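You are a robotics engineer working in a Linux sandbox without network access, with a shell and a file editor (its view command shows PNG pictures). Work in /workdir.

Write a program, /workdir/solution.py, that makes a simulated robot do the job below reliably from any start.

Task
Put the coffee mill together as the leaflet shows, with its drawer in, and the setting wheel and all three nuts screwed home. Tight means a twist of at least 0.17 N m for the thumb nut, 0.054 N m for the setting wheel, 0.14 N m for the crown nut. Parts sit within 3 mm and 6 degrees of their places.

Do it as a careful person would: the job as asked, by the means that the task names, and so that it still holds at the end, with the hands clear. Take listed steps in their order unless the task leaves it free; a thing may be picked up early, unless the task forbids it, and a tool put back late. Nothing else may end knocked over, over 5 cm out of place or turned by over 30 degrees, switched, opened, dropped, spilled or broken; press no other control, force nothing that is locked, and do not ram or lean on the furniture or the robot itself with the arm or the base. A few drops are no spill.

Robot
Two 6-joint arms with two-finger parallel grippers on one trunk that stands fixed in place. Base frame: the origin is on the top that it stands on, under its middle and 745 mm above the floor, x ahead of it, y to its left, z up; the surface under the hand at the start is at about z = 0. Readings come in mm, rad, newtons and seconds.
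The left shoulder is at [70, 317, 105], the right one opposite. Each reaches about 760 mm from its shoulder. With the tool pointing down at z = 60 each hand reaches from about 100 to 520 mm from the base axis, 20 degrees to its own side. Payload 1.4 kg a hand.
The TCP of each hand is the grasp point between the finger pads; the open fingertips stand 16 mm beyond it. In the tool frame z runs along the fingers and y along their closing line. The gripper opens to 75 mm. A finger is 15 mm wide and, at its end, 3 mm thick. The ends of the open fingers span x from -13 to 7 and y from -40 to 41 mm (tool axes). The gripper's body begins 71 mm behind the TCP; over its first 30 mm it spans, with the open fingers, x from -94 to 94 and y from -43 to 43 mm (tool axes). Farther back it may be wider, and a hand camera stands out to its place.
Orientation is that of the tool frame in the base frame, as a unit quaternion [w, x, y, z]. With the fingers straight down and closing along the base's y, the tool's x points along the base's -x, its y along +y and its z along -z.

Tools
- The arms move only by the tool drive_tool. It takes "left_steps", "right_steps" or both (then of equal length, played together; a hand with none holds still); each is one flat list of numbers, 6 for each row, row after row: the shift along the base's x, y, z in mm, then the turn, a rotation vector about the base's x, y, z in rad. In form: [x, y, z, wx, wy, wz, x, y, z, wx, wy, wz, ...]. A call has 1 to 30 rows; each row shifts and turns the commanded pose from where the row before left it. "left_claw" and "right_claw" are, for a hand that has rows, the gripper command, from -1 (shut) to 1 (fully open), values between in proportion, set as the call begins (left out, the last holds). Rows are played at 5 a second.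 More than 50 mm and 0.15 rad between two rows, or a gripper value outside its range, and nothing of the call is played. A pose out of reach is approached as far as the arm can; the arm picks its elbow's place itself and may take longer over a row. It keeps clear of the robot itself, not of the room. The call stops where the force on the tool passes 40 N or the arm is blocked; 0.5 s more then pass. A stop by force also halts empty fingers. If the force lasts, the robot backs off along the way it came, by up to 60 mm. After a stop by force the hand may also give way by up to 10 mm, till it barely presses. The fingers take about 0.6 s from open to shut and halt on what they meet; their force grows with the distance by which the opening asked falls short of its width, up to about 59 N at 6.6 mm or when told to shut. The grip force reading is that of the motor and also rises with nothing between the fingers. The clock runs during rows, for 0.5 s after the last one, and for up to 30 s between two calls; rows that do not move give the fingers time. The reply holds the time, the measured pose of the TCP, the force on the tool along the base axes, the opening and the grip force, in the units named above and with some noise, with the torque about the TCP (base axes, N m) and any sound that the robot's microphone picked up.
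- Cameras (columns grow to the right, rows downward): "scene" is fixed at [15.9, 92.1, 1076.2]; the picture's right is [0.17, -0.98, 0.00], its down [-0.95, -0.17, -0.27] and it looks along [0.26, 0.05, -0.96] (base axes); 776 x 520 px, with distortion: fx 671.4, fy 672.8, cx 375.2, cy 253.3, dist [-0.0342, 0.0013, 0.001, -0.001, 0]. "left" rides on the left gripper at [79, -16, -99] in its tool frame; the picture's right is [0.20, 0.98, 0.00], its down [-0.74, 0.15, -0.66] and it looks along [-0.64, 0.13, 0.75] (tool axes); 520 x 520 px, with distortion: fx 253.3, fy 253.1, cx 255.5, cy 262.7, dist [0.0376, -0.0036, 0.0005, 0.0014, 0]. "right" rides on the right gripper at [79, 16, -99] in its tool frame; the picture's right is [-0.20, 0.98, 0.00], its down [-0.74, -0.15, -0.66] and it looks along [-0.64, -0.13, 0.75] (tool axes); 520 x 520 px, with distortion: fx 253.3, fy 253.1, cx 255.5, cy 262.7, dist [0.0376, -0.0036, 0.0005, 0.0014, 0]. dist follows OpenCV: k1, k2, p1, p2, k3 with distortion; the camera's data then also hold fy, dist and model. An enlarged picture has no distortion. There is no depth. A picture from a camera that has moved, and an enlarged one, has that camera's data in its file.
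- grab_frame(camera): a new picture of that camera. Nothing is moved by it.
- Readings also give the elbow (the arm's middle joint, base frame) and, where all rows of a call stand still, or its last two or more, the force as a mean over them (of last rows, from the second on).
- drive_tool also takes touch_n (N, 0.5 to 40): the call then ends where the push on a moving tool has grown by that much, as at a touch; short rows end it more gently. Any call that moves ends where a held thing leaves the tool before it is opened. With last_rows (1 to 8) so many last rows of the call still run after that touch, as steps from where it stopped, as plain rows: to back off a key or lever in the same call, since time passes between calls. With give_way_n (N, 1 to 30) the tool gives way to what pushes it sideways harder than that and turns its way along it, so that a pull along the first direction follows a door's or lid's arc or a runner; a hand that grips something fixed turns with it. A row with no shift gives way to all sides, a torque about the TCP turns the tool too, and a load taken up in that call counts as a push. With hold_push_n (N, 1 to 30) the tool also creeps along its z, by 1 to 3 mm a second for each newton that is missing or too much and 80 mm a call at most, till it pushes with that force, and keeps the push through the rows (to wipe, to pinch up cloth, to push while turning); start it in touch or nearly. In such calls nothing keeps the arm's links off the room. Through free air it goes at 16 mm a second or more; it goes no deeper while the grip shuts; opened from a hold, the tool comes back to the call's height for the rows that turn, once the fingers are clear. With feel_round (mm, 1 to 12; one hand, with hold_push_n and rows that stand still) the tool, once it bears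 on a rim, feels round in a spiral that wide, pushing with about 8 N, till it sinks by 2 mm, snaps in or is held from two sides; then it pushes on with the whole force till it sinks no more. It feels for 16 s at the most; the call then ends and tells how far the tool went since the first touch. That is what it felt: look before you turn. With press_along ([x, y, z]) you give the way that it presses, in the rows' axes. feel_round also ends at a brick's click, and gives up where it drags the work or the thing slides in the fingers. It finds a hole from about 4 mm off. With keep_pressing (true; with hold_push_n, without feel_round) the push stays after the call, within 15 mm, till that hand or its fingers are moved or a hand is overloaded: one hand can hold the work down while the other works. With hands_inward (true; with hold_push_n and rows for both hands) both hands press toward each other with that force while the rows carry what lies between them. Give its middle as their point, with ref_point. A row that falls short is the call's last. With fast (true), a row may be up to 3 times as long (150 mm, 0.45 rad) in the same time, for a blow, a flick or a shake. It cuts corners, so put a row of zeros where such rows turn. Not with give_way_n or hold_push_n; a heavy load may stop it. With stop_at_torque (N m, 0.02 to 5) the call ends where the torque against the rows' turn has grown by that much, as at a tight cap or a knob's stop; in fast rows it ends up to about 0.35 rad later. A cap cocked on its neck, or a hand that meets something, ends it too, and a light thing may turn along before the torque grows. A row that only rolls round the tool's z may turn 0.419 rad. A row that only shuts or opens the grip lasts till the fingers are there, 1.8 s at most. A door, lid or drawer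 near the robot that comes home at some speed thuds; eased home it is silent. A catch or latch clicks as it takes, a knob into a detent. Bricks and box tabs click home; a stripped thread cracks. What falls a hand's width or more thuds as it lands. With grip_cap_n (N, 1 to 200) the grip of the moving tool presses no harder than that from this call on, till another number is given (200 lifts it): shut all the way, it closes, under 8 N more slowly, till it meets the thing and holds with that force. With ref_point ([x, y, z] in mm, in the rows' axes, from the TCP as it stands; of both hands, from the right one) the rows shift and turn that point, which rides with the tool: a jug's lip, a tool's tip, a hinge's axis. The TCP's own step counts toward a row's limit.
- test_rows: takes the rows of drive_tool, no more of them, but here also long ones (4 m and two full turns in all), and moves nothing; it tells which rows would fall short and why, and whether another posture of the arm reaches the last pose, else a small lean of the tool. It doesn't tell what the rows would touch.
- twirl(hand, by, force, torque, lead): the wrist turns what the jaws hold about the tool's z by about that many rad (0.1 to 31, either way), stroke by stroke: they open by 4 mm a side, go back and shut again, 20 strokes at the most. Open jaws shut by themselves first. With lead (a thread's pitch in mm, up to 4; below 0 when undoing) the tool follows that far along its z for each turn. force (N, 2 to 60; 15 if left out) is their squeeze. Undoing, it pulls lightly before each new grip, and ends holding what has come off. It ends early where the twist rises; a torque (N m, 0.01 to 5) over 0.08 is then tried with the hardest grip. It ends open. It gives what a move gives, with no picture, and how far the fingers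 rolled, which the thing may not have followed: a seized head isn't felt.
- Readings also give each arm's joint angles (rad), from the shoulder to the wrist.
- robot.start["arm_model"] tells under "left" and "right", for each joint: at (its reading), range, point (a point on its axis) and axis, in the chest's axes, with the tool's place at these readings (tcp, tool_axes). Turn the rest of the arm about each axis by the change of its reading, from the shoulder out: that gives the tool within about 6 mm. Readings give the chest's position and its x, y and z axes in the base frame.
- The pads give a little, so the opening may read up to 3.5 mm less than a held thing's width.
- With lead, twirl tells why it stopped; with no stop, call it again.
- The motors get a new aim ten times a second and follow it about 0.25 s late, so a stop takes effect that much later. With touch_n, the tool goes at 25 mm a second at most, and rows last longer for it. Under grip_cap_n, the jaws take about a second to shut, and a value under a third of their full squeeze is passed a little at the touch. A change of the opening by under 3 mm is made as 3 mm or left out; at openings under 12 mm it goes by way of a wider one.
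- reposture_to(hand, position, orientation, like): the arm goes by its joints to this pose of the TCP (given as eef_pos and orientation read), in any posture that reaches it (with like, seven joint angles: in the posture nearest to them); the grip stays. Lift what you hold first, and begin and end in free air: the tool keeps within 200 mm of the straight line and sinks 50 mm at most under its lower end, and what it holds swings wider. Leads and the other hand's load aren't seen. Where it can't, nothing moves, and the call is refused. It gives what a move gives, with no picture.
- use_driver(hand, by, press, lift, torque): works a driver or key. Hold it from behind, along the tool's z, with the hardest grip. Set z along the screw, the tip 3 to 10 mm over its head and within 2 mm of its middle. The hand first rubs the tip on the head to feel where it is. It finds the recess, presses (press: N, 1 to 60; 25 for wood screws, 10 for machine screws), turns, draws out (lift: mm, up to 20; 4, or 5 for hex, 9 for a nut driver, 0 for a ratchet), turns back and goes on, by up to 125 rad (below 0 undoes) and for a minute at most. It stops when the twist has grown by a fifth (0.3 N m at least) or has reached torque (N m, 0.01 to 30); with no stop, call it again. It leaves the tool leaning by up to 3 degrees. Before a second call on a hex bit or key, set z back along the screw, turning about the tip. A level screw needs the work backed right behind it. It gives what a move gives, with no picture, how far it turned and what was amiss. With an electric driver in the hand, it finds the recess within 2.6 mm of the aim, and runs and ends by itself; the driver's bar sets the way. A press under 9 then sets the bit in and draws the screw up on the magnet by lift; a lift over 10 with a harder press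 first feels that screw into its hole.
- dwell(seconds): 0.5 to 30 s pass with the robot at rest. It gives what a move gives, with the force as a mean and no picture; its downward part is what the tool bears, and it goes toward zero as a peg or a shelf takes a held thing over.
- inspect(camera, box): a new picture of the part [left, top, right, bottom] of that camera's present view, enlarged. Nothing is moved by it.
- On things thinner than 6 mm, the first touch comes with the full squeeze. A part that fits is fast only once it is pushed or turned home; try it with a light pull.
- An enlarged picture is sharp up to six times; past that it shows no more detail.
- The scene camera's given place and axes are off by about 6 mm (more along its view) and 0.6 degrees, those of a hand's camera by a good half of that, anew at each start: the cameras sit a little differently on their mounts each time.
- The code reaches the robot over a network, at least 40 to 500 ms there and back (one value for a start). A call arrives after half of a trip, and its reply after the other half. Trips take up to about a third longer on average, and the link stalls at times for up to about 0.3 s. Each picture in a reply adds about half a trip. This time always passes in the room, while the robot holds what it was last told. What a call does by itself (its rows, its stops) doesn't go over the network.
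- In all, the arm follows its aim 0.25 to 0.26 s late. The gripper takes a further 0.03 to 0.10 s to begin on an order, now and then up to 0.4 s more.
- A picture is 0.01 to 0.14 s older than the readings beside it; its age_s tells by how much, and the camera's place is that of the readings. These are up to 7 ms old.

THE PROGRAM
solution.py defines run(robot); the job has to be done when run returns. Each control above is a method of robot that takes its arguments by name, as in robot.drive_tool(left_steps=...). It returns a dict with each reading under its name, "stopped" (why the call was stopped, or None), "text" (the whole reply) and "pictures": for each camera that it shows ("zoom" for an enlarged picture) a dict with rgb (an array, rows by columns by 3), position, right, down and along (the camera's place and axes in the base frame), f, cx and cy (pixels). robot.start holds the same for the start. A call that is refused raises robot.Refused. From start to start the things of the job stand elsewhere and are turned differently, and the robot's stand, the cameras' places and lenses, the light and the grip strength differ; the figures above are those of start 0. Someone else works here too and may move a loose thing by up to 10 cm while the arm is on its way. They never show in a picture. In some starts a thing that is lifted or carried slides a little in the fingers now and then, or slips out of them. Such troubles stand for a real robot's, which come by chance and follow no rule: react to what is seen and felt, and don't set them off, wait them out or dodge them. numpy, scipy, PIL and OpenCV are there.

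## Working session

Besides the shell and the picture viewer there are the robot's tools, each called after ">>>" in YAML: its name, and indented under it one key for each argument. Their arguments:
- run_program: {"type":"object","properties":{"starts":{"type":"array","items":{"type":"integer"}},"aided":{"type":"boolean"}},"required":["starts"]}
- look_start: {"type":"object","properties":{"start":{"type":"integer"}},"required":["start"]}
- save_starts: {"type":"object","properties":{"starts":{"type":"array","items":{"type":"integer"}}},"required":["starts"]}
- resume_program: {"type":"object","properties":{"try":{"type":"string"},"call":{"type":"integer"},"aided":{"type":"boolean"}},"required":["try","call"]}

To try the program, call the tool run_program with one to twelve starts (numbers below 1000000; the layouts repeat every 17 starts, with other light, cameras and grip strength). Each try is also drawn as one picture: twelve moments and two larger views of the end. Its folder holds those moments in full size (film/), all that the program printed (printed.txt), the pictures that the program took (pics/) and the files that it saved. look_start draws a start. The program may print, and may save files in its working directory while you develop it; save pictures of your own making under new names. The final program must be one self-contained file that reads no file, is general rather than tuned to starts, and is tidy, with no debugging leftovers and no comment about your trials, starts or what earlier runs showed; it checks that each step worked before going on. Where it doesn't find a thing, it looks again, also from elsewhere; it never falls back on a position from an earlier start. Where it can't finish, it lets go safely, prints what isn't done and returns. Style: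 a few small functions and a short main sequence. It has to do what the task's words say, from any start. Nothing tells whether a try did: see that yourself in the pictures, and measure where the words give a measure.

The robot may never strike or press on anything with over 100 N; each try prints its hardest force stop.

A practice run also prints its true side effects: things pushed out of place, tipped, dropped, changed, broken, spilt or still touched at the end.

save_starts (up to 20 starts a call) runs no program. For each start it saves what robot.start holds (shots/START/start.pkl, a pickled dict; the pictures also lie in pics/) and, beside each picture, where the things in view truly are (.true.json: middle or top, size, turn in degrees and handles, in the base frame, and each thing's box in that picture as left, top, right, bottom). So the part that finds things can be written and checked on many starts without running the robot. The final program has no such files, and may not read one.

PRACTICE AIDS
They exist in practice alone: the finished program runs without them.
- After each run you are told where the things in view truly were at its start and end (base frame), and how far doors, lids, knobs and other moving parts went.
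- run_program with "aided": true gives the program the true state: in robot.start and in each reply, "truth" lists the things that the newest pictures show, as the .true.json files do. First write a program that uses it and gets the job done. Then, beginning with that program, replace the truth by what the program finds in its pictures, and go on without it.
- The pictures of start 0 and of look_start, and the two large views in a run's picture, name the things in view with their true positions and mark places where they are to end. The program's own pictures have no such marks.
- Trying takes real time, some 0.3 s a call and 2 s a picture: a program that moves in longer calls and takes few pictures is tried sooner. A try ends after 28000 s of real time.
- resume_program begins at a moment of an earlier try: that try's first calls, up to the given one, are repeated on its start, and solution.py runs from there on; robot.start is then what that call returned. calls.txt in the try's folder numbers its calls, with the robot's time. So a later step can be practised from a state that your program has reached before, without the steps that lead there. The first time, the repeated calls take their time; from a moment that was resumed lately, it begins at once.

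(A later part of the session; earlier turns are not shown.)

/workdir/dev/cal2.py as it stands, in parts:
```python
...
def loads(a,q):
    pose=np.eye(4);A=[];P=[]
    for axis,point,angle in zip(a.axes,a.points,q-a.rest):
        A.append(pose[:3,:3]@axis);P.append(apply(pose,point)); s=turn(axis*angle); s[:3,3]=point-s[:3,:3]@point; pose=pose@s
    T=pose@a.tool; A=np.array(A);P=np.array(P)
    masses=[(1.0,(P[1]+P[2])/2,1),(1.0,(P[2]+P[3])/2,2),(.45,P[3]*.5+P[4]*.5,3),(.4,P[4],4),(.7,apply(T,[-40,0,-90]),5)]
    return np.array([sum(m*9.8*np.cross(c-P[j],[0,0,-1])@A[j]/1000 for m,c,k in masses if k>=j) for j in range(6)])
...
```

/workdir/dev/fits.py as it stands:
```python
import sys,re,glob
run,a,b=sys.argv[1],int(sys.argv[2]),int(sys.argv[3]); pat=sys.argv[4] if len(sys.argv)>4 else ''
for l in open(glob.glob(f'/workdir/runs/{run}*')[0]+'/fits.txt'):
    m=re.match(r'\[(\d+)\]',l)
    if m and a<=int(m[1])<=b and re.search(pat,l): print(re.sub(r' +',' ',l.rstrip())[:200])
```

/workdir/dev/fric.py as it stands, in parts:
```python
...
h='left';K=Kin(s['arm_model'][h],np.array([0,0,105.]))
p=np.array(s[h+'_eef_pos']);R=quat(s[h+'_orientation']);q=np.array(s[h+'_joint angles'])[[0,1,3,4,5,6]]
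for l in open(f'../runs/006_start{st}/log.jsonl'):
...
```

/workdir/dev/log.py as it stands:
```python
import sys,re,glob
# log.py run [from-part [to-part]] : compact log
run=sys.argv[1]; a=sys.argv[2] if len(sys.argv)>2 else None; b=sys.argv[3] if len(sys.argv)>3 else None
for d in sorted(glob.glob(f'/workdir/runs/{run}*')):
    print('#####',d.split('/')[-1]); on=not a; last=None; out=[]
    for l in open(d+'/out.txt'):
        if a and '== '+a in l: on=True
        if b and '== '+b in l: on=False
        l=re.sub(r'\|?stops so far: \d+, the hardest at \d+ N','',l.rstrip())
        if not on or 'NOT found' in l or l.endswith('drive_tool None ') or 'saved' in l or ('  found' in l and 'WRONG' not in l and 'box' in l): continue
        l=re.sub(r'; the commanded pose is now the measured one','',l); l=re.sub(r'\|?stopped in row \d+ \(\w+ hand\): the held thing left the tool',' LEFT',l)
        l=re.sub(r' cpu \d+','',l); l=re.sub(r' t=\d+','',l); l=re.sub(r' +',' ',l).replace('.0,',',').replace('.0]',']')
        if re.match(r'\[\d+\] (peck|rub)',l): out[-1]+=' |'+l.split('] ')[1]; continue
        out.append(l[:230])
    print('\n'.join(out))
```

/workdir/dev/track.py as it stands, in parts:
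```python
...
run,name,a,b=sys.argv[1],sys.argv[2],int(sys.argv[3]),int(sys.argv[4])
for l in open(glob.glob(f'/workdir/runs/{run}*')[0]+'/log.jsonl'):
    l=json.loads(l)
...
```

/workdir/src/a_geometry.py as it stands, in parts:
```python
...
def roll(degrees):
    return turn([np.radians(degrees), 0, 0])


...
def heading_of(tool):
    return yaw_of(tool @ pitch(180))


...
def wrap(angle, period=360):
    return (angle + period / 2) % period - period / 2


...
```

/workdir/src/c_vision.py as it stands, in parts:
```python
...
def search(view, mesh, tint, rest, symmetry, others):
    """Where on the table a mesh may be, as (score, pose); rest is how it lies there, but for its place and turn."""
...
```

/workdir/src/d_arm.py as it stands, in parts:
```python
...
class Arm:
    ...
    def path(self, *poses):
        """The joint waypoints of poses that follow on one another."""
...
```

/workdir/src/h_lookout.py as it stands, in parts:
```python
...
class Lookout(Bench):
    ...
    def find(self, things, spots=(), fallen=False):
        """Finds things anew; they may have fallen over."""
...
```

```bash
cd /workdir && cat src/a_geometry.py src/b_models.py
```

```text
"""Assembles the coffee mill in the order of its leaflet.

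The arms' readings are a few degrees off, so everything is placed by sight: models of the parts are fitted to the
edges in the pictures, and the held part is steered until it lies over its place. Lengths are in mm.
"""
from collections import namedtuple
from contextlib import suppress
from itertools import product, starmap

import cv2
import numpy as np
from scipy.linalg import block_diag
from scipy.spatial.transform import Rotation


# ---------------------------------------------------------------- poses

def turn(vector):
    """The pose that turns by a rotation vector (rad)."""
    pose = np.eye(4)
    pose[:3, :3] = cv2.Rodrigues(np.asarray(vector, float))[0]
    return pose


def at(x=0, y=0, z=0, yaw=0):
    """An upright pose; yaw in degrees."""
    pose = turn([0, 0, np.radians(yaw)])
    pose[:3, 3] = x, y, z
    return pose


def pitch(degrees):
    return turn([0, np.radians(degrees), 0])


def roll(degrees):
    return turn([np.radians(degrees), 0, 0])


def frame(axes, origin):
    pose = at(*origin)
    pose[:3, :3] = Rotation.from_matrix(np.transpose(axes)).as_matrix()
    return pose


def pointing(x, y, z, heading=0, lean=0):
    """A tool pose with the fingers down, their tips leaning out along the heading."""
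    return at(x, y, z, heading) @ pitch(180 - lean)


def inv(pose):
    return np.linalg.inv(pose)


def apply(pose, points):
    return np.asarray(points, float) @ pose[:3, :3].T + pose[:3, 3]


def nudge(pose, step):
    """Shifts a pose by step[:3] and turns it about its own origin by step[3:], both in the outer axes."""
    moved = turn(step[3:]) @ pose
    moved[:3, 3] = pose[:3, 3] + step[:3]
    return moved


def gap(start, end):
    """The step that nudges one pose onto another."""
    return np.r_[end[:3, 3] - start[:3, 3], Rotation.from_matrix(end[:3, :3] @ start[:3, :3].T).as_rotvec()]


def twist_at(axes, origin, point):
    """How a nudge along and about the axes at an origin shows as a nudge at another point."""
    return np.block([[axes, np.cross(axes.T, point - origin).T], [np.zeros((3, 3)), axes]])


def yaw_of(pose):
    return np.degrees(np.arctan2(pose[1, 0] - pose[0, 1], pose[0, 0] + pose[1, 1]))


def upright(pose):
    return at(*pose[:3, 3], yaw_of(pose))


def heading_of(tool):
    return yaw_of(tool @ pitch(180))


def lean_of(tool):
    return np.degrees(np.arctan2(-tool[2, 0], -tool[2, 2]))


def tilt_of(pose):
    return np.degrees(np.arccos(np.clip(pose[2, 2], -1, 1)))


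def wrap(angle, period=360):
    return (angle + period / 2) % period - period / 2


def norm(vector):
    return np.linalg.norm(vector, axis=-1)


def unit(vector):
    return vector / norm(vector)[..., None]


# ---------------------------------------------------------------- meshes

class Mesh:
    """Quads and the edges between them; each edge is (vertex, vertex, quad, quad)."""

    def __init__(self, points, quads, edges):
        self.points, self.quads, self.edges = points, quads, edges
        corners = points[quads]
        normals = np.cross(corners[:, 2] - corners[:, 0], corners[:, 3] - corners[:, 1])
        self.normals = normals / (norm(normals)[:, None] + 1e-12)
        self.sharp = (self.normals[edges[:, 2]] * self.normals[edges[:, 3]]).sum(1) < 0.8

    def __add__(self, other):
        shift = [len(self.points)] * 2 + [len(self.quads)] * 2
        return Mesh(np.vstack([self.points, other.points]), np.vstack([self.quads, other.quads + shift[0]]),
                    np.vstack([self.edges, other.edges + shift]))

    def moved(self, pose):
        return Mesh(apply(pose, self.points), self.quads, self.edges)

    def middle(self):
        return (self.points.min(0) + self.points.max(0)) / 2


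def loft(rings):
    """The skin over a sequence of counterclockwise rings of points."""
    rings = np.asarray(rings, float)
    index = np.arange(rings.shape[0] * rings.shape[1]).reshape(rings.shape[:2])
    after, before = np.roll(index, -1, 1), np.roll(index, 1, 1)
    quads = np.stack([index[:-1], after[:-1], after[1:], index[1:]], -1)
    around = np.stack([index[1:-1], after[1:-1], index[:-2], index[1:-1]], -1)
    along = np.stack([index[:-1], index[1:], before[:-1], index[:-1]], -1)
    return Mesh(rings.reshape(-1, 3), quads.reshape(-1, 4), np.vstack([around.reshape(-1, 4), along.reshape(-1, 4)]))


def lathe(*profile, x=0, y=0, sides=32):
    """A solid of revolution from (radius, z) pairs that run upward on its outside."""
    angle = np.arange(sides) * 2 * np.pi / sides
    return loft([np.c_[x + r * np.cos(angle), y + r * np.sin(angle), np.full(sides, z)] for r, z in profile])


def outline(x0, x1, y0, y1, z, corner):
    """A rectangle with rounded corners as a ring of points."""
    centres = [(x1 - corner, y1 - corner), (x0 + corner, y1 - corner), (x0 + corner, y0 + corner),
               (x1 - corner, y0 + corner)]
    arc = np.radians([0, 22.5, 45, 67.5, 90] if corner else [45])
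    return np.array([(x + corner * np.cos(a + k * np.pi / 2), y + corner * np.sin(a + k * np.pi / 2), z)
                     for k, (x, y) in enumerate(centres) for a in arc])


def solid(*rings):
    """A loft that is closed at both ends."""
    first, last = (np.zeros_like(ring, float) + np.mean(ring, 0) for ring in (rings[0], rings[-1]))
    return loft([first, *rings, last])


def block(x0, x1, y0, y1, z0, z1, corner=0, bevel=0):
    """A block with rounded upright edges and a bevel round its top."""
    rings = [outline(x0, x1, y0, y1, z, corner) for z in (z0, z1 - bevel)]
    if bevel:
        rings.append(outline(x0 + bevel, x1 - bevel, y0 + bevel, y1 - bevel, z1, corner))
    return solid(*rings)


def hole(radius, z, x=0, y=0, sides=24):
    """The mouth of a hole in an upward face."""
    return lathe((radius + 0.05, z + 0.02), (radius, z + 0.02), (radius, z), x=x, y=y, sides=sides)


# ---------------------------------------------------------------- the parts, each with its origin on its axis, at its foot

def tube(inner, outer, height, sides=32):
    return lathe((inner, 0), (outer, 0), (outer, height), (inner, height), (inner, 0), (outer, 0), sides=sides)


def stud(x):
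    return lathe((3, 61), (3, 62), (2.95, 136.5), (2, 137.5), (0, 137.5), x=x, sides=16)


MESHES = {
    "box": block(-72, 72, -85, 68, 0, 10, bevel=3) + block(-65.8, 65.8, -63.8, 63.8, 52, 62, 4)
    + block(-60.8, -41.5, -60, 60, 10, 52) + block(41.5, 60.8, -60, 60, 10, 52) + block(-41.5, 41.5, 50, 59, 10, 52)
    + hole(19, 62, sides=32) + stud(-50) + stud(50),
    "drawer": block(-45.8, 45.8, -5.3, 0, 0.6, 40.5) + block(-39.8, -36, 0, 97.7, 0, 34.1) + block(36, 39.8, 0, 97.7, 0, 34.1)
    + block(-37, 37, 97.2, 102.2, 0, 33.6) + block(-36, 36, 0, 97.2, 0, 3.3)
    + lathe((4, -1), (4, 0), (4, 6.5), (7.5, 7.5), (9, 16.5), (6, 20.2), (0, 20.2), sides=20).moved(
        at(0, -5.3, 21.2) @ roll(90)),
    "seat": block(-60.8, 60.8, -30.8, 30.8, 0, 5, 5.5) + lathe((30.5, 4), (30.5, 5), (30.5, 9), (28.3, 9), (26.3, 7), (26.3, 5), (0, 5))
    + hole(3.75, 5, -50) + hole(3.75, 5, 50) + hole(4.5, 5) + hole(4.5, 5, 0, -12.5) + hole(4.5, 5, 0, 12.5),
    "ring": lathe((16.5, 0), (26, 0), (26, 19), (25, 20), (20.5, 20), (16.5, 0), (26, 0)),
    "spindle": lathe((0, 0), (15.5, 0), (8, 18), (5, 18), (5, 56.2), (4.8, 57), (4.8, 71), (5, 71.3), (5, 73.6),
                     (4.7, 73.6), (4.7, 82.5), (3, 82.5), (3, 91.8), (2, 93), (0, 93), sides=24),
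    "hopper": lathe((26.6, 0), (30.2, 0), (30.2, 9), (41.5, 32), (38.2, 32), (26.6, 9), (21, 9), (21, 6), (26.6, 6),
                    (26.6, 0), (30.2, 0), sides=40),
    "pillar": tube(3.5, 7, 50.7, 24),
    "bridge": block(-60.8, 60.8, -9.8, 9.8, 0, 6, 4.4) + hole(3.7, 6, -50) + hole(3.7, 6, 50) + hole(5.6, 6),
    "nut": lathe((3.3, 0), (8, 0), (8, 3), (12.5, 3), (12.5, 12), (3.3, 12), (3.3, 0), (8, 0)),
    "washer": tube(5.5, 11, 4),
    "wheel": tube(5.4, 17, 10),
    "crank": block(-9.9, 9.9, -9.9, 9.9, 0, 8.8, 3.8) + block(9, 85, -5.5, 5.5, 0, 4.9) + block(-30, -9, -5.5, 5.5, 0, 4.9)
    + hole(5.6, 8.8, sides=4).moved(at(yaw=45)) + lathe((0, 0), (12, 0), (12, 11), (9, 14), (0, 14), x=-35.7)
    + lathe((7, 4), (7, 4.9), (12, 20), (12.1, 29.8), (7, 36), (0, 36), x=76.2, sides=24),
    "crown": lathe((0, 0), (7.5, 0), (7.5, 3), (11, 3), (11, 12), (9.3, 12), (8.5, 14), (6.8, 15.6), (4, 16.7), (0, 17)),
    "board": block(-120, 120, -135, 135, 0, 8, bevel=1.5),
}

# The things' colours, as View.tints gives them.
TINTS = {"box": (0.48, -0.31, 4), "drawer": (0.3, -0.43, 4.6), "seat": (-0.47, -0.27, 4.4), "ring": (0, -0.03, 4.3),
         "spindle": (0.03, 0, 4.6), "hopper": (1.1, -0.06, 4.25), "pillar": (0.27, -0.9, 4.25),
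         "bridge": (-0.47, -0.25, 4.35), "nut": (0.38, -0.98, 4.1), "washer": (0.03, 0, 5.4), "wheel": (0.1, -0.05, 3.75),
         "crank": (0.12, -0.1, 4.65), "crown": (0.05, -0.04, 4.65), "board": (0, -0.15, 4.5)}
# The turn after which a thing looks the same; round things are tried in steps of ROUND.
SYMMETRY, ROUND = {"box": 360, "drawer": 360, "crank": 360, "seat": 180, "bridge": 180, "board": 180}, 30
# How parts come to lie when they fall over.
TUMBLES = {"ring": [pitch(90), pitch(180)], "spindle": [pitch(98)], "pillar": [pitch(90)], "nut": [pitch(90), pitch(180)],
           "wheel": [pitch(90)], "crank": [roll(90), roll(-90)], "crown": [pitch(90), pitch(160)]}
# The stretch of the table that the hands can search, along x and y.
TABLE = (110, 640), (-680, 720)

# Sections of a finger: z in the tool frame, its span along x, and its faces' distances from the opening.
FINGER = [(-55, -64.2, 9.3, 3.75, 23.2), (-40, -54.7, 9.2, 2.85, 17.3), (-22, -37.2, 9.1, 1.4, 9.75),
          (-8, -24.8, 8.2, 0.55, 5.55), (4, -13.7, 7.9, -0.1, 3.95), (14.5, -4.1, 7.3, -0.05, 2.05),
          (16, -2.4, 4.7, 0.45, 2.05)]
PALM = block(-90, 11, -60, 60, -78, -55) + lathe((0, -170), (30, -170), (30, -78), (0, -78), x=-44, sides=12)
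TRUNK = lathe((0, 0), (50, 0), (50, 60), (30, 60), (30, 900), (0, 900), sides=12)


def fingers(opening):
    first, second = (solid(*[outline(back, front, *sorted(side * (opening / 2 + np.array(faces))), z, 0)
                             for z, back, front, *faces in FINGER]) for side in (1, -1))
    return first + second


def hand_points(opening):
    """Points on the side of the hand that faces the work: on its fingers, and a little before its body and its camera."""
    body = [(x, y, -63) for x in range(-94, 40, 22) for y in (-44, -22, 0, 22, 44)]
    camera = [(x, y, z) for x, z in ((55, -72), (75, -67), (95, -80), (110, -102)) for y in (-35, -12, 12, 35)]
    return np.vstack([fingers(opening).points, body, camera])


class Relief:
    """How high things stand on the table, each widened by a margin."""

    CELL, CELLS = 3, 640

    def __init__(self, meshes, margin):
        quads = np.vstack([mesh.points[mesh.quads] for mesh in meshes])
        heights = np.zeros((self.CELLS, self.CELLS), np.float32)
        for quad in quads[np.argsort(quads[..., 2].max(1))]:
            cv2.fillConvexPoly(heights, self.cells(quad), quad[:, 2].max())
        size = 2 * round(margin / self.CELL) + 1
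        self.heights = cv2.dilate(heights, cv2.getStructuringElement(cv2.MORPH_ELLIPSE, (size, size)))

    def cells(self, points):
        return np.clip(np.rint(points[:, :2] / self.CELL + self.CELLS / 2), 0, self.CELLS - 1).astype(np.int32)

    def under(self, points):
        return self.heights[tuple(self.cells(points).T[::-1])]

    def depth(self, points):
        """How deep the deepest of the points lies in the things."""
        return (self.under(points) - points[:, 2]).max()
```

```bash
cd /workdir && python3 dev/fits.py 053_start151 475 640 "seen|sits" | cut -c1-190; python3 dev/log.py 053_start151 "burr seat" "bridge" | head -40
```

```text
[491] seen (-0.80,-0.05,182.9) yaw -0.3 tilt 2.4 [-1.09 0.83 69. ] [([2.1, -0.5, 184.0], 179.0, 1)]
[496] seen (-0.20,0.23,165.7) yaw -0.4 tilt 0.6 [-0.76 1.19 69. ] [([2.1, -0.5, 166.0], -180.0, 1)]
[500] seen (-1.03,1.17,167.5) yaw 0.4 tilt 0.4 [-0.62 1. 69. ] [([1.2, 0.5, 168.0], -180.0, 1)]
[503] seen (-1.52,1.87,154.9) yaw -0.2 tilt 0.3 [-0.75 1.3 69. ] [([0.2, 0.5, 155.0], -180.0, 1)]
[506] seen (-0.04,1.12,144.9) yaw -0.3 tilt 0.6 [-0.29 1.47 69. ] [([2.2, 0.5, 145.0], -180.0, 1)]
[509] seen (-0.68,1.50,137.0) yaw 0.0 tilt 0.6 [-0.06 1.48 69. ] [([1.2, 0.5, 137.0], -180.0, 1)]
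[512] seen (-0.70,1.36,132.0) yaw 1.1 tilt 0.5 [-0.28 1.47 69. ] [([1.2, 0.5, 132.0], -180.0, 1)]
[515] seen (-0.88,0.99,126.2) yaw 1.2 tilt 0.5 [-0.37 1.4 69. ] [([1.2, 0.5, 126.0], -180.0, 1)]
[518] seen (-0.67,0.97,122.4) yaw 0.5 tilt 0.2 [-0.45 1.38 69. ] [([1.2, 0.5, 122.0], 179.0, 2)]
[523] seen (-0.77,0.43,122.4) yaw 0.3 tilt 0.6 [-0.63 1.19 69. ] [([1.1, -0.5, 122.0], 179.0, 2)]
[528] seen (-0.45,0.46,122.4) yaw 0.3 tilt 0.3 [-0.88 1.22 69. ] [([0.0, -0.5, 122.0], -180.0, 2)]
[532] seen (-0.72,0.66,124.1) yaw 0.1 tilt 1.2 [-0.82 1.26 69. ] [([0.0, 0.5, 124.0], 179.0, 1)]
[536] seen (-0.46,0.57,122.4) yaw 0.0 tilt 0.7 [-0.79 1.27 69. ] [([0.0, 0.5, 122.0], 179.0, 1)]
[541] seen (-0.38,0.24,122.4) yaw 0.3 tilt 0.7 [-1.01 1.11 69. ] [([1.0, -0.5, 122.0], -180.0, 2)]
[546] seen (-0.41,0.33,122.5) yaw 0.4 tilt 0.2 [-1.08 1.04 69. ] [([1.0, -0.5, 122.0], 179.0, 1)]
[550] seen (-0.61,0.72,125.0) yaw 0.3 tilt 1.3 [-1. 1.12 69. ] [([1.0, -0.5, 125.0], 179.0, 2)]
[554] seen (-0.42,0.66,122.4) yaw 0.1 tilt 1.1 [-1.05 1.07 69. ] [([1.0, -0.5, 122.0], 179.0, 0)]
[559] seen (-0.59,0.41,122.4) yaw 0.4 tilt 0.2 [-1.11 1.01 69. ] [([1.0, -0.5, 122.0], 179.0, 1)]
[564] seen (-0.39,0.46,126.2) yaw 0.3 tilt 0.1 [-1.08 1.04 69. ] [([1.0, -0.5, 126.0], 179.0, 1)]
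[568] seen (-0.68,0.66,125.2) yaw 0.2 tilt 1.3 [-1.08 1.04 69. ] [([0.8, 0.5, 125.0], 179.0, 1)]
[571] seen (-0.66,0.65,125.1) yaw 0.2 tilt 1.0 [-1.04 1.09 69. ] [([0.8, 0.5, 125.0], -180.0, 1)]
[574] seen (-0.32,0.63,122.4) yaw 0.0 tilt 0.8 [-0.91 1.19 69. ] [([0.8, 0.5, 122.0], -180.0, 2)]
[579] seen (-0.59,0.41,126.1) yaw 0.4 tilt 0.2 [-1.04 1.08 69. ] [([-0.1, -0.5, 126.0], -180.0, 1)]
[584] seen (-0.54,0.56,124.1) yaw 0.4 tilt 0.4 [-0.98 1.14 69. ] [([0.9, -0.5, 124.0], 179.0, 1)]
[587] seen (-0.56,0.69,122.2) yaw 0.1 tilt 0.2 [-0.91 1.19 69. ] [([0.9, -0.5, 122.0], 179.0, 1)]
[592] seen (-0.51,0.52,126.0) yaw 0.4 tilt 0.0 [-0.9 1.2 69. ] [([0.9, -0.5, 126.0], 179.0, 1)]
[595] seen (-1.13,0.49,122.5) yaw 0.5 tilt 0.4 [-0.74 1.31 69. ] [([0.7, -0.5, 122.0], -180.0, 1)]
[600] seen (-0.75,0.51,125.9) yaw 0.5 tilt 0.7 [-1.09 1.03 69. ] [([0.7, -0.5, 126.0], 179.0, 1)]
[605] seen (-0.62,0.54,126.0) yaw 0.6 tilt 0.3 [-0.82 1.25 69. ] [([0.6, -0.5, 126.0], -180.0, 1)]
[609] seen (-0.59,0.76,124.2) yaw 0.1 tilt 1.2 [-0.72 1.31 69. ] [([0.6, -0.5, 124.0], 179.0, 1)]
[612] seen (-0.59,0.70,124.1) yaw 0.2 tilt 0.7 [-0.78 1.28 69. ] [([0.6, -0.5, 124.0], -180.0, 1)]
[615] seen (-0.57,0.80,122.9) yaw 0.2 tilt 1.2 [-0.71 1.32 69. ] [([0.6, -0.5, 123.0], 179.0, 2)]
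[620] seen (-0.56,0.62,125.9) yaw 0.8 tilt 0.1 [-0.92 1.18 69. ] [([1.6, -0.4, 126.0], 179.0, 1)]
[624] seen (-0.35,0.56,122.6) yaw 0.3 tilt 0.7 [-0.83 1.25 69. ] [([1.6, -0.4, 122.0], 179.0, 1)]
[629] seen (-0.50,0.58,126.0) yaw 0.5 tilt 0.1 [-0.89 1.21 69. ] [([0.4, 0.5, 126.0], 179.0, 1)]
[634] seen (-0.52,0.56,126.0) yaw 0.6 tilt 0.2 [-1.02 1.1 69. ] [([1.4, -0.4, 126.0], 179.0, 1)]
[638] seen (-0.69,0.77,125.9) yaw 0.1 tilt 1.1 [-0.95 1.16 69. ] [([1.4, -0.4, 126.0], 179.0, 1)]
##### 053_start151
[143] == burr seat
[152] MOVED mill box [368. 207. 69.] [237. 97. 69.] -89.0 0
[153] MOVED mill box [237. 97. 69.] [229. 93. 69.] -89.0 0
[159] box left (230,90,0.0 yaw -90.0 tilt 0.0) (240.5,88.3,0.2 yaw -89.4 tilt 0.0)
[162] drawer out 4.9 [([0.7, -64.9, 10.8], 0, 0, [10, 51])]
[173] drawer out 0.6 [([-0.2, -60.8, 10.8], 0, 0, [10, 51])]
[181] took left 61.3 r 249 spin 35 hold [-1. 0. -0. -0. 0. -0.]
[227] sits True [ -0.4 0.3 0. -0. -0. -180. ] [([0.2, 0.5, 62.5], 0, 0)]
[227] == burr ring
[237] took left 51.1 r 397 spin 32 hold [-0. -0. -1. 0. -0. -1.]
[258] sits True [-1. 0.3 0. 0. 0. 89.4] [([-0.8, 0.5, 67], -91, 0)]
[258] == spindle
[268] took left 9.2 r 366 spin 8 hold [-1. 1. -1. 0. -0. -0.]
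[292] sits True [ -1.1 0.8 0. 0. 0. 119.9] [([-0.8, 1.5, 69.5], -60, 0)]
[292] == hopper
[301] took right 3.0 r 374 spin 13 hold [-1. 1. -0. -0. -1. -0.]
[330] sits True [ -0.8 1. 0. -0. -0. -119.6] [([-0.8, 1.5, 81], 60, 0)]
[330] == first pillar
[340] took left 12.3 r 467 spin 12 hold [-0. 0. -0. 0. -0. -1.] |peck 122.5
[378] sits True [ -0.1 -0.3 0. 0. 0. 123.2] [([-49.9, 0.4, 66.7], -59, 0), ([-411.3, 208.7, 7.6], -11, 0)]
[378] == second pillar
[388] took left 12.3 r 435 spin 8 hold [-0. 0. -1. 0. 0. -0.] |peck 137.6 |peck 137.5 |peck 137.5 |peck 137.3 |peck 137.4 |peck 137.4 |peck 137.5 |peck 137.4 |peck 122.0 |peck 121.9 |rub 1
[475] sits True [-0.3 -0. 0. 0. 0. 85.7] [([-49.9, 0.4, 66.7], -59, 0), ([50.1, -0.4, 66.7], -82, 0)]
```

```bash
cd /workdir && for r in runs/051* runs/053*; do echo "$r: $(python3 - <<E
import re
cur=None;d={}
for l in open('$r/out.txt'):
    m=re.search(r'== (.*) cpu',l)
    if m: cur=m[1].replace('first ','1').replace('second ','2')
    m=re.search(r'(peck|rub) ([\d.]+)',l)
    if m: d.setdefault(cur,[]).append('r' if m[1]=='rub' else str(round(float(m[2]))))
print('; '.join(f"{k}:{','.join(v[:14])}" for k,v in d.items()))
E
)"; done
```

```text
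runs/051_start136: hopper:89,88,88,87,87,87,87,87,88,88,87,87,87
runs/051_start137: 
runs/051_start138: burr seat:71,70,r; bridge:122,126
runs/051_start139: burr seat:125; burr ring:72,72; hopper:88,88,88,87,87
runs/051_start140: burr seat:69,69,r; hopper:86,86,85,85; bridge:142,142,r,125
runs/051_start141: burr seat:77
runs/051_start142: burr seat:123; hopper:87; bridge:122,127,r
runs/051_start143: spindle:77; hopper:87,88,88; 2pillar:123; bridge:153,144,124,124,122,123,r
runs/051_start144: burr seat:121; 1pillar:120; 2pillar:120; bridge:124; 1thumb nut:136
runs/051_start145: burr seat:124,72; 2pillar:123; setting wheel:153
runs/051_start146: burr seat:73,73,r; 2pillar:123; crown nut:163,164
runs/051_start147: 
runs/053_start148: hopper:85,86,84; bridge:121,122,r; thrust washer:151,143
runs/053_start149: hopper:81,82,82,r,82,r,81,r,82,r; 2pillar:119,119,r
runs/053_start150: burr seat:123
runs/053_start151: 1pillar:122; 2pillar:138,138,138,137,137,137,138,137,122,122,r; bridge:123,123,r,r,123,123,r,r,122,122,r,125,123,126; crown nut:159,163
runs/053_start152: burr seat:122,69,70,r; spindle:72; hopper:85,r; bridge:142,121,121,r
runs/053_start154: burr seat:122; bridge:143,143
```

```bash
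cd /workdir && for r in 148 149 150 151 152 154; do a=$(grep -m1 "== hopper" runs/053_start$r/out.txt | sed 's/\[\([0-9]*\) .*/\1/'); echo "## $r $a ring: $(grep -A8 '== burr ring' runs/053_start$r/out.txt | grep -m1 sits | cut -c1-140)"; [ -n "$a" ] && python3 dev/fits.py 053_start$r $a $((a+60)) "seen" | head -9 | cut -c1-150; done
```

```text
## 148 315 ring: [270 t=462]   sits True [-0.8  0.2  0.   0.   0.  89.8] [([0.0, 0.5, 67.0], -91.0, 0)]
[332] seen (-0.13,-5.34,171.4) yaw -91.7 tilt 0.5 [-0.76 0.25 67. ] [([0.0, -4.5, 171.0], 95.0, 1)]
[336] seen (0.86,0.37,98.4) yaw -90.2 tilt 0.7 [-0.76 0.25 67. ] [([1.0, 0.5, 98.0], 97.0, 1)]
[344] seen (-1.76,-0.66,92.5) yaw -90.2 tilt 0.3 [-0.68 0.39 67. ] [([-1.0, -0.5, 93.0], 98.0, 0)]
[347] seen (-0.12,1.02,91.9) yaw -90.6 tilt 0.3 [-0.6 0.37 67. ] [([0.0, 1.5, 92.0], 98.0, 0)]
[351] seen (-1.02,0.98,92.8) yaw -90.6 tilt 0.2 [-0.66 0.37 67. ] [([0.0, 1.5, 93.0], 98.0, 0)]
[354] seen (-0.62,1.34,84.6) yaw -90.7 tilt 0.3 [-0.7 0.66 67. ] [([0.0, 1.5, 85.0], 98.0, 0)]
[357] seen (-0.56,1.28,84.5) yaw -90.7 tilt 0.7 [-0.69 0.78 67. ] [([0.0, 1.5, 85.0], 98.0, 1)]
[362] seen (-1.33,1.36,84.7) yaw -89.5 tilt 0.6 [-0.58 0.84 67. ] [([-1.0, 1.5, 85.0], 98.0, 0)]
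[367] seen (-0.46,0.79,84.0) yaw -79.6 tilt 0.3 [-0.54 0.95 67. ] [([0.0, 0.5, 84.0], 108.0, 0)]
## 149 301 ring: [273 t=454]   sits True [  0.3  -0.3   0.   -0.   -0.  -90.6] [([0.1, -0.9, 67.0], 89.0, 0)]
[317] seen (-0.95,2.11,177.8) yaw 88.9 tilt 1.3 [ 0.29 -0.31 67. ] [([-0.9, 1.8, 178.0], -83.0, 1)]
[321] seen (-2.82,0.92,97.5) yaw 89.9 tilt 0.5 [ 0.29 -0.31 67. ] [([-2.6, 0.3, 98.0], -82.0, 0)]
[326] seen (1.38,-0.01,92.3) yaw 89.7 tilt 0.2 [ 0.39 -0.43 67. ] [([1.4, -0.4, 93.0], -82.0, 0)]
[331] seen (0.23,-0.70,92.8) yaw 89.5 tilt 0.4 [ 0.47 -0.43 67. ] [([0.1, -0.9, 93.0], -82.0, 0)]
[334] seen (0.12,-0.72,84.0) yaw 89.6 tilt 0.5 [-0.08 -0.58 67. ] [([0.1, -0.9, 84.0], -82.0, 1)]
[337] seen (0.09,-0.64,84.0) yaw 89.8 tilt 0.6 [-0.01 -0.68 67. ] [([0.1, -0.9, 84.0], -82.0, 1)]
[342] seen (0.04,-1.04,84.1) yaw 90.2 tilt 0.2 [-0.18 -0.86 67. ] [([-0.3, -1.8, 84.0], -82.0, 0)]
[347] seen (-0.13,-0.87,84.1) yaw 100.2 tilt 0.2 [ 0.15 -1.09 67. ] [([-0.3, -1.8, 84.0], -72.0, 0)]
[350] seen (-0.16,-0.85,84.1) yaw 100.3 tilt 0.3 [-0.06 -0.97 67. ] [([-0.3, -1.8, 84.0], -72.0, 0)]
## 150  ring: [249 t=461]   sits True [-0.7  0.5  0.   0.   0.  62.9] [([-0.2, 0.7, 67.0], -117.0, 0)]
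## 151 292 ring: [258 t=397]   sits True [-1.   0.3  0.   0.   0.  89.4] [([-0.8, 0.5, 67.0], -91.0, 0)]
[307] seen (-1.47,-1.83,177.0) yaw -119.6 tilt 1.1 [-0.98 0.29 67. ] [([-0.9, -1.5, 177.0], 61.0, 1)]
[311] seen (2.12,1.23,98.3) yaw -120.0 tilt 0.5 [-0.98 0.29 67. ] [([2.2, 1.5, 98.0], 60.0, 0)]
[317] seen (-1.27,-0.46,90.7) yaw -120.1 tilt 0.1 [-0.91 0.43 67. ] [([-0.9, -0.5, 91.0], 60.0, 0)]
[320] seen (-0.63,0.71,91.7) yaw -119.9 tilt 0.1 [-0.86 0.42 67. ] [([-0.8, 1.5, 92.0], 60.0, 0)]
[323] seen (-0.86,0.95,83.6) yaw -119.7 tilt 0.1 [-0.89 0.52 67. ] [([-0.8, 1.5, 84.0], 60.0, 0)]
[326] seen (-0.59,0.94,81.1) yaw -119.8 tilt 0.1 [-0.83 0.52 67. ] [([-0.8, 1.5, 81.0], 60.0, 0)]
[348] seen (-50.98,3.86,148.7) yaw 120.2 tilt 0.6 [([-50.8, 4.4, 149.7], -60.0, 1), ([-411.3, 208.7, 7.6], -11.0, 0)]
## 152 344 ring: [308 t=670]   sits True [-0.2  0.6  0.   0.   0.  93. ] [([-0.7, 0.7, 67.0], -87.0, 0)]
[360] seen (1.75,-5.25,172.6) yaw -121.2 tilt 0.8 [-0.16 0.59 67. ] [([1.5, -4.7, 173.0], 66.0, 1)]
[364] seen (3.32,-0.09,98.1) yaw -120.4 tilt 0.5 [-0.16 0.59 67. ] [([2.2, 0.3, 98.0], 67.0, 0)]
[368] seen (-0.95,1.13,92.5) yaw -121.5 tilt 0.4 [-0.31 0.71 67. ] [([-1.7, 0.8, 93.0], 67.0, 0)]
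[371] seen (-0.62,1.22,84.4) yaw -120.9 tilt 0.4 [-0.33 0.69 67. ] [([-0.7, 0.7, 85.0], 67.0, 0)]
[374] seen (-0.54,1.21,84.3) yaw -121.4 tilt 0.4 [-0.39 0.72 67. ] [([-0.7, 0.7, 85.0], 67.0, 0)]
[379] seen (-0.29,0.78,83.8) yaw -120.8 tilt 0.0 [-0.55 0.76 67. ] [([-0.7, 0.7, 84.0], 69.0, 0)]
[382] seen (-0.34,0.64,81.1) yaw -120.5 tilt 0.7 [-0.25 0.65 67. ] [([-0.7, 0.7, 81.0], 69.0, 1)]
[404] seen (-51.57,5.74,153.7) yaw 120.1 tilt 0.3 [([-418.1, 185.6, 7.6], 2.0, 0), ([-52.6, 5.0, 154.6], -50.0, 0)]
## 154 363 ring: [315 t=546]   sits True [ -0.8   0.2   0.    0.    0.  -89.6] [([-1.4, -0.1, 67.0], 90.0, 0)]
[379] seen (-0.81,0.10,180.8) yaw 90.8 tilt 1.5 [-0.81 0.21 67. ] [([-1.6, -1.1, 181.0], -89.0, 1)]
[383] seen (-0.87,-0.51,98.2) yaw 90.5 tilt 0.2 [-0.81 0.21 67. ] [([-1.6, -1.1, 98.0], -89.0, 0)]
[390] seen (-0.14,0.92,92.5) yaw 91.0 tilt 0.2 [-0.9 0.07 67. ] [([-1.2, 0.9, 92.0], -89.0, 0)]
[393] seen (-1.53,-0.43,92.4) yaw 91.0 tilt 0.3 [-0.91 0.13 67. ] [([-1.6, -1.1, 93.0], -89.0, 0)]
[396] seen (-1.01,0.17,91.4) yaw 91.0 tilt 0.3 [-0.97 0.14 67. ] [([-1.4, -0.1, 92.0], -89.0, 0)]
[399] seen (-1.39,0.27,82.7) yaw 90.8 tilt 0.2 [-0.82 0.09 67. ] [([-1.4, -0.1, 83.0], -89.0, 0)]
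```

```bash
cd /workdir && cat > /tmp/h1.py <<'E'
import sys,json,glob,re
sys.path.insert(0,'dev')
from lib import *
for d in sorted(glob.glob('runs/05[23]_*')):
    txt=open(d+'/out.txt').read()
    if '== hopper' not in txt: continue
    seg=txt[txt.index('== hopper'):]; seg=seg[:seg.find('== first')]
    for m in re.finditer(r'\[(\d+) t=\d+\]\s+took (\w+)',seg):
        n,side=int(m[1]),m[2]; ys=[];hd=None
        for l in open(d+'/log.jsonl'):
            l=json.loads(l)
            if l['n']>n+8: break
            if l['n']<n-9: continue
            t=[t['yaw'] for t in l['r'].get('truth') or [] if 'hopper' in t['name']]
            if t: ys.append(t[0])
            if l['n']==n-2 and side+'_orientation' in l['r']:
                P=np.eye(4); P[:3,:3]=Rotation.from_quat(np.roll(l['r'][side+'_orientation'],-1)).as_matrix(); hd=heading_of(P)
        print(d,side,ys,'tool heading',hd and round(hd),'rel',hd and round(wrap(hd-ys[0])))
E
python3 /tmp/h1.py
```

```text
runs/052_start141 right [-90.0, -90.0, -90.0, -90.0, -90.0, -90.0, -90.0, -86.0, -86.0, -86.0, -86.0, -18.0, -18.0, -18.0, -18.0, -18.0, -18.0, -19.0] tool heading 36 rel 126
runs/053_start148 right [-84.0, -84.0, -84.0, -84.0, -84.0, -84.0, -84.0, -80.0, -80.0, -80.0, 5.0, 5.0, 5.0, 5.0, 5.0, 5.0, 7.0, 7.0] tool heading 10 rel 94
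runs/053_start149 right [-85.0, -85.0, -85.0, -83.0, -83.0, -83.0, -83.0, -79.0, -79.0, -79.0, -79.0, 31.0, 31.0, 31.0, 31.0, 31.0, 31.0, 32.0] tool heading 11 rel 96
runs/053_start151 right [-92.0, -92.0, -92.0, -92.0, -92.0, -92.0, -92.0, -91.0, -91.0, -91.0, -28.0, -28.0, -28.0, -28.0, -28.0, -28.0, -29.0, -29.0] tool heading 30 rel 122
runs/053_start152 right [-87.0, -87.0, -87.0, -87.0, -87.0, -87.0, -87.0, -81.0, -81.0, -81.0, -81.0, -16.0, -16.0, -16.0, -16.0, -16.0, -16.0, -15.0] tool heading 35 rel 122
runs/053_start154 right [-91.0, -91.0, -91.0, -91.0, -91.0, -91.0, -91.0, -89.0, -89.0, -89.0, -89.0, 12.0, 12.0, 12.0, 12.0, 12.0, 12.0, 12.0] tool heading 0 rel 91
```

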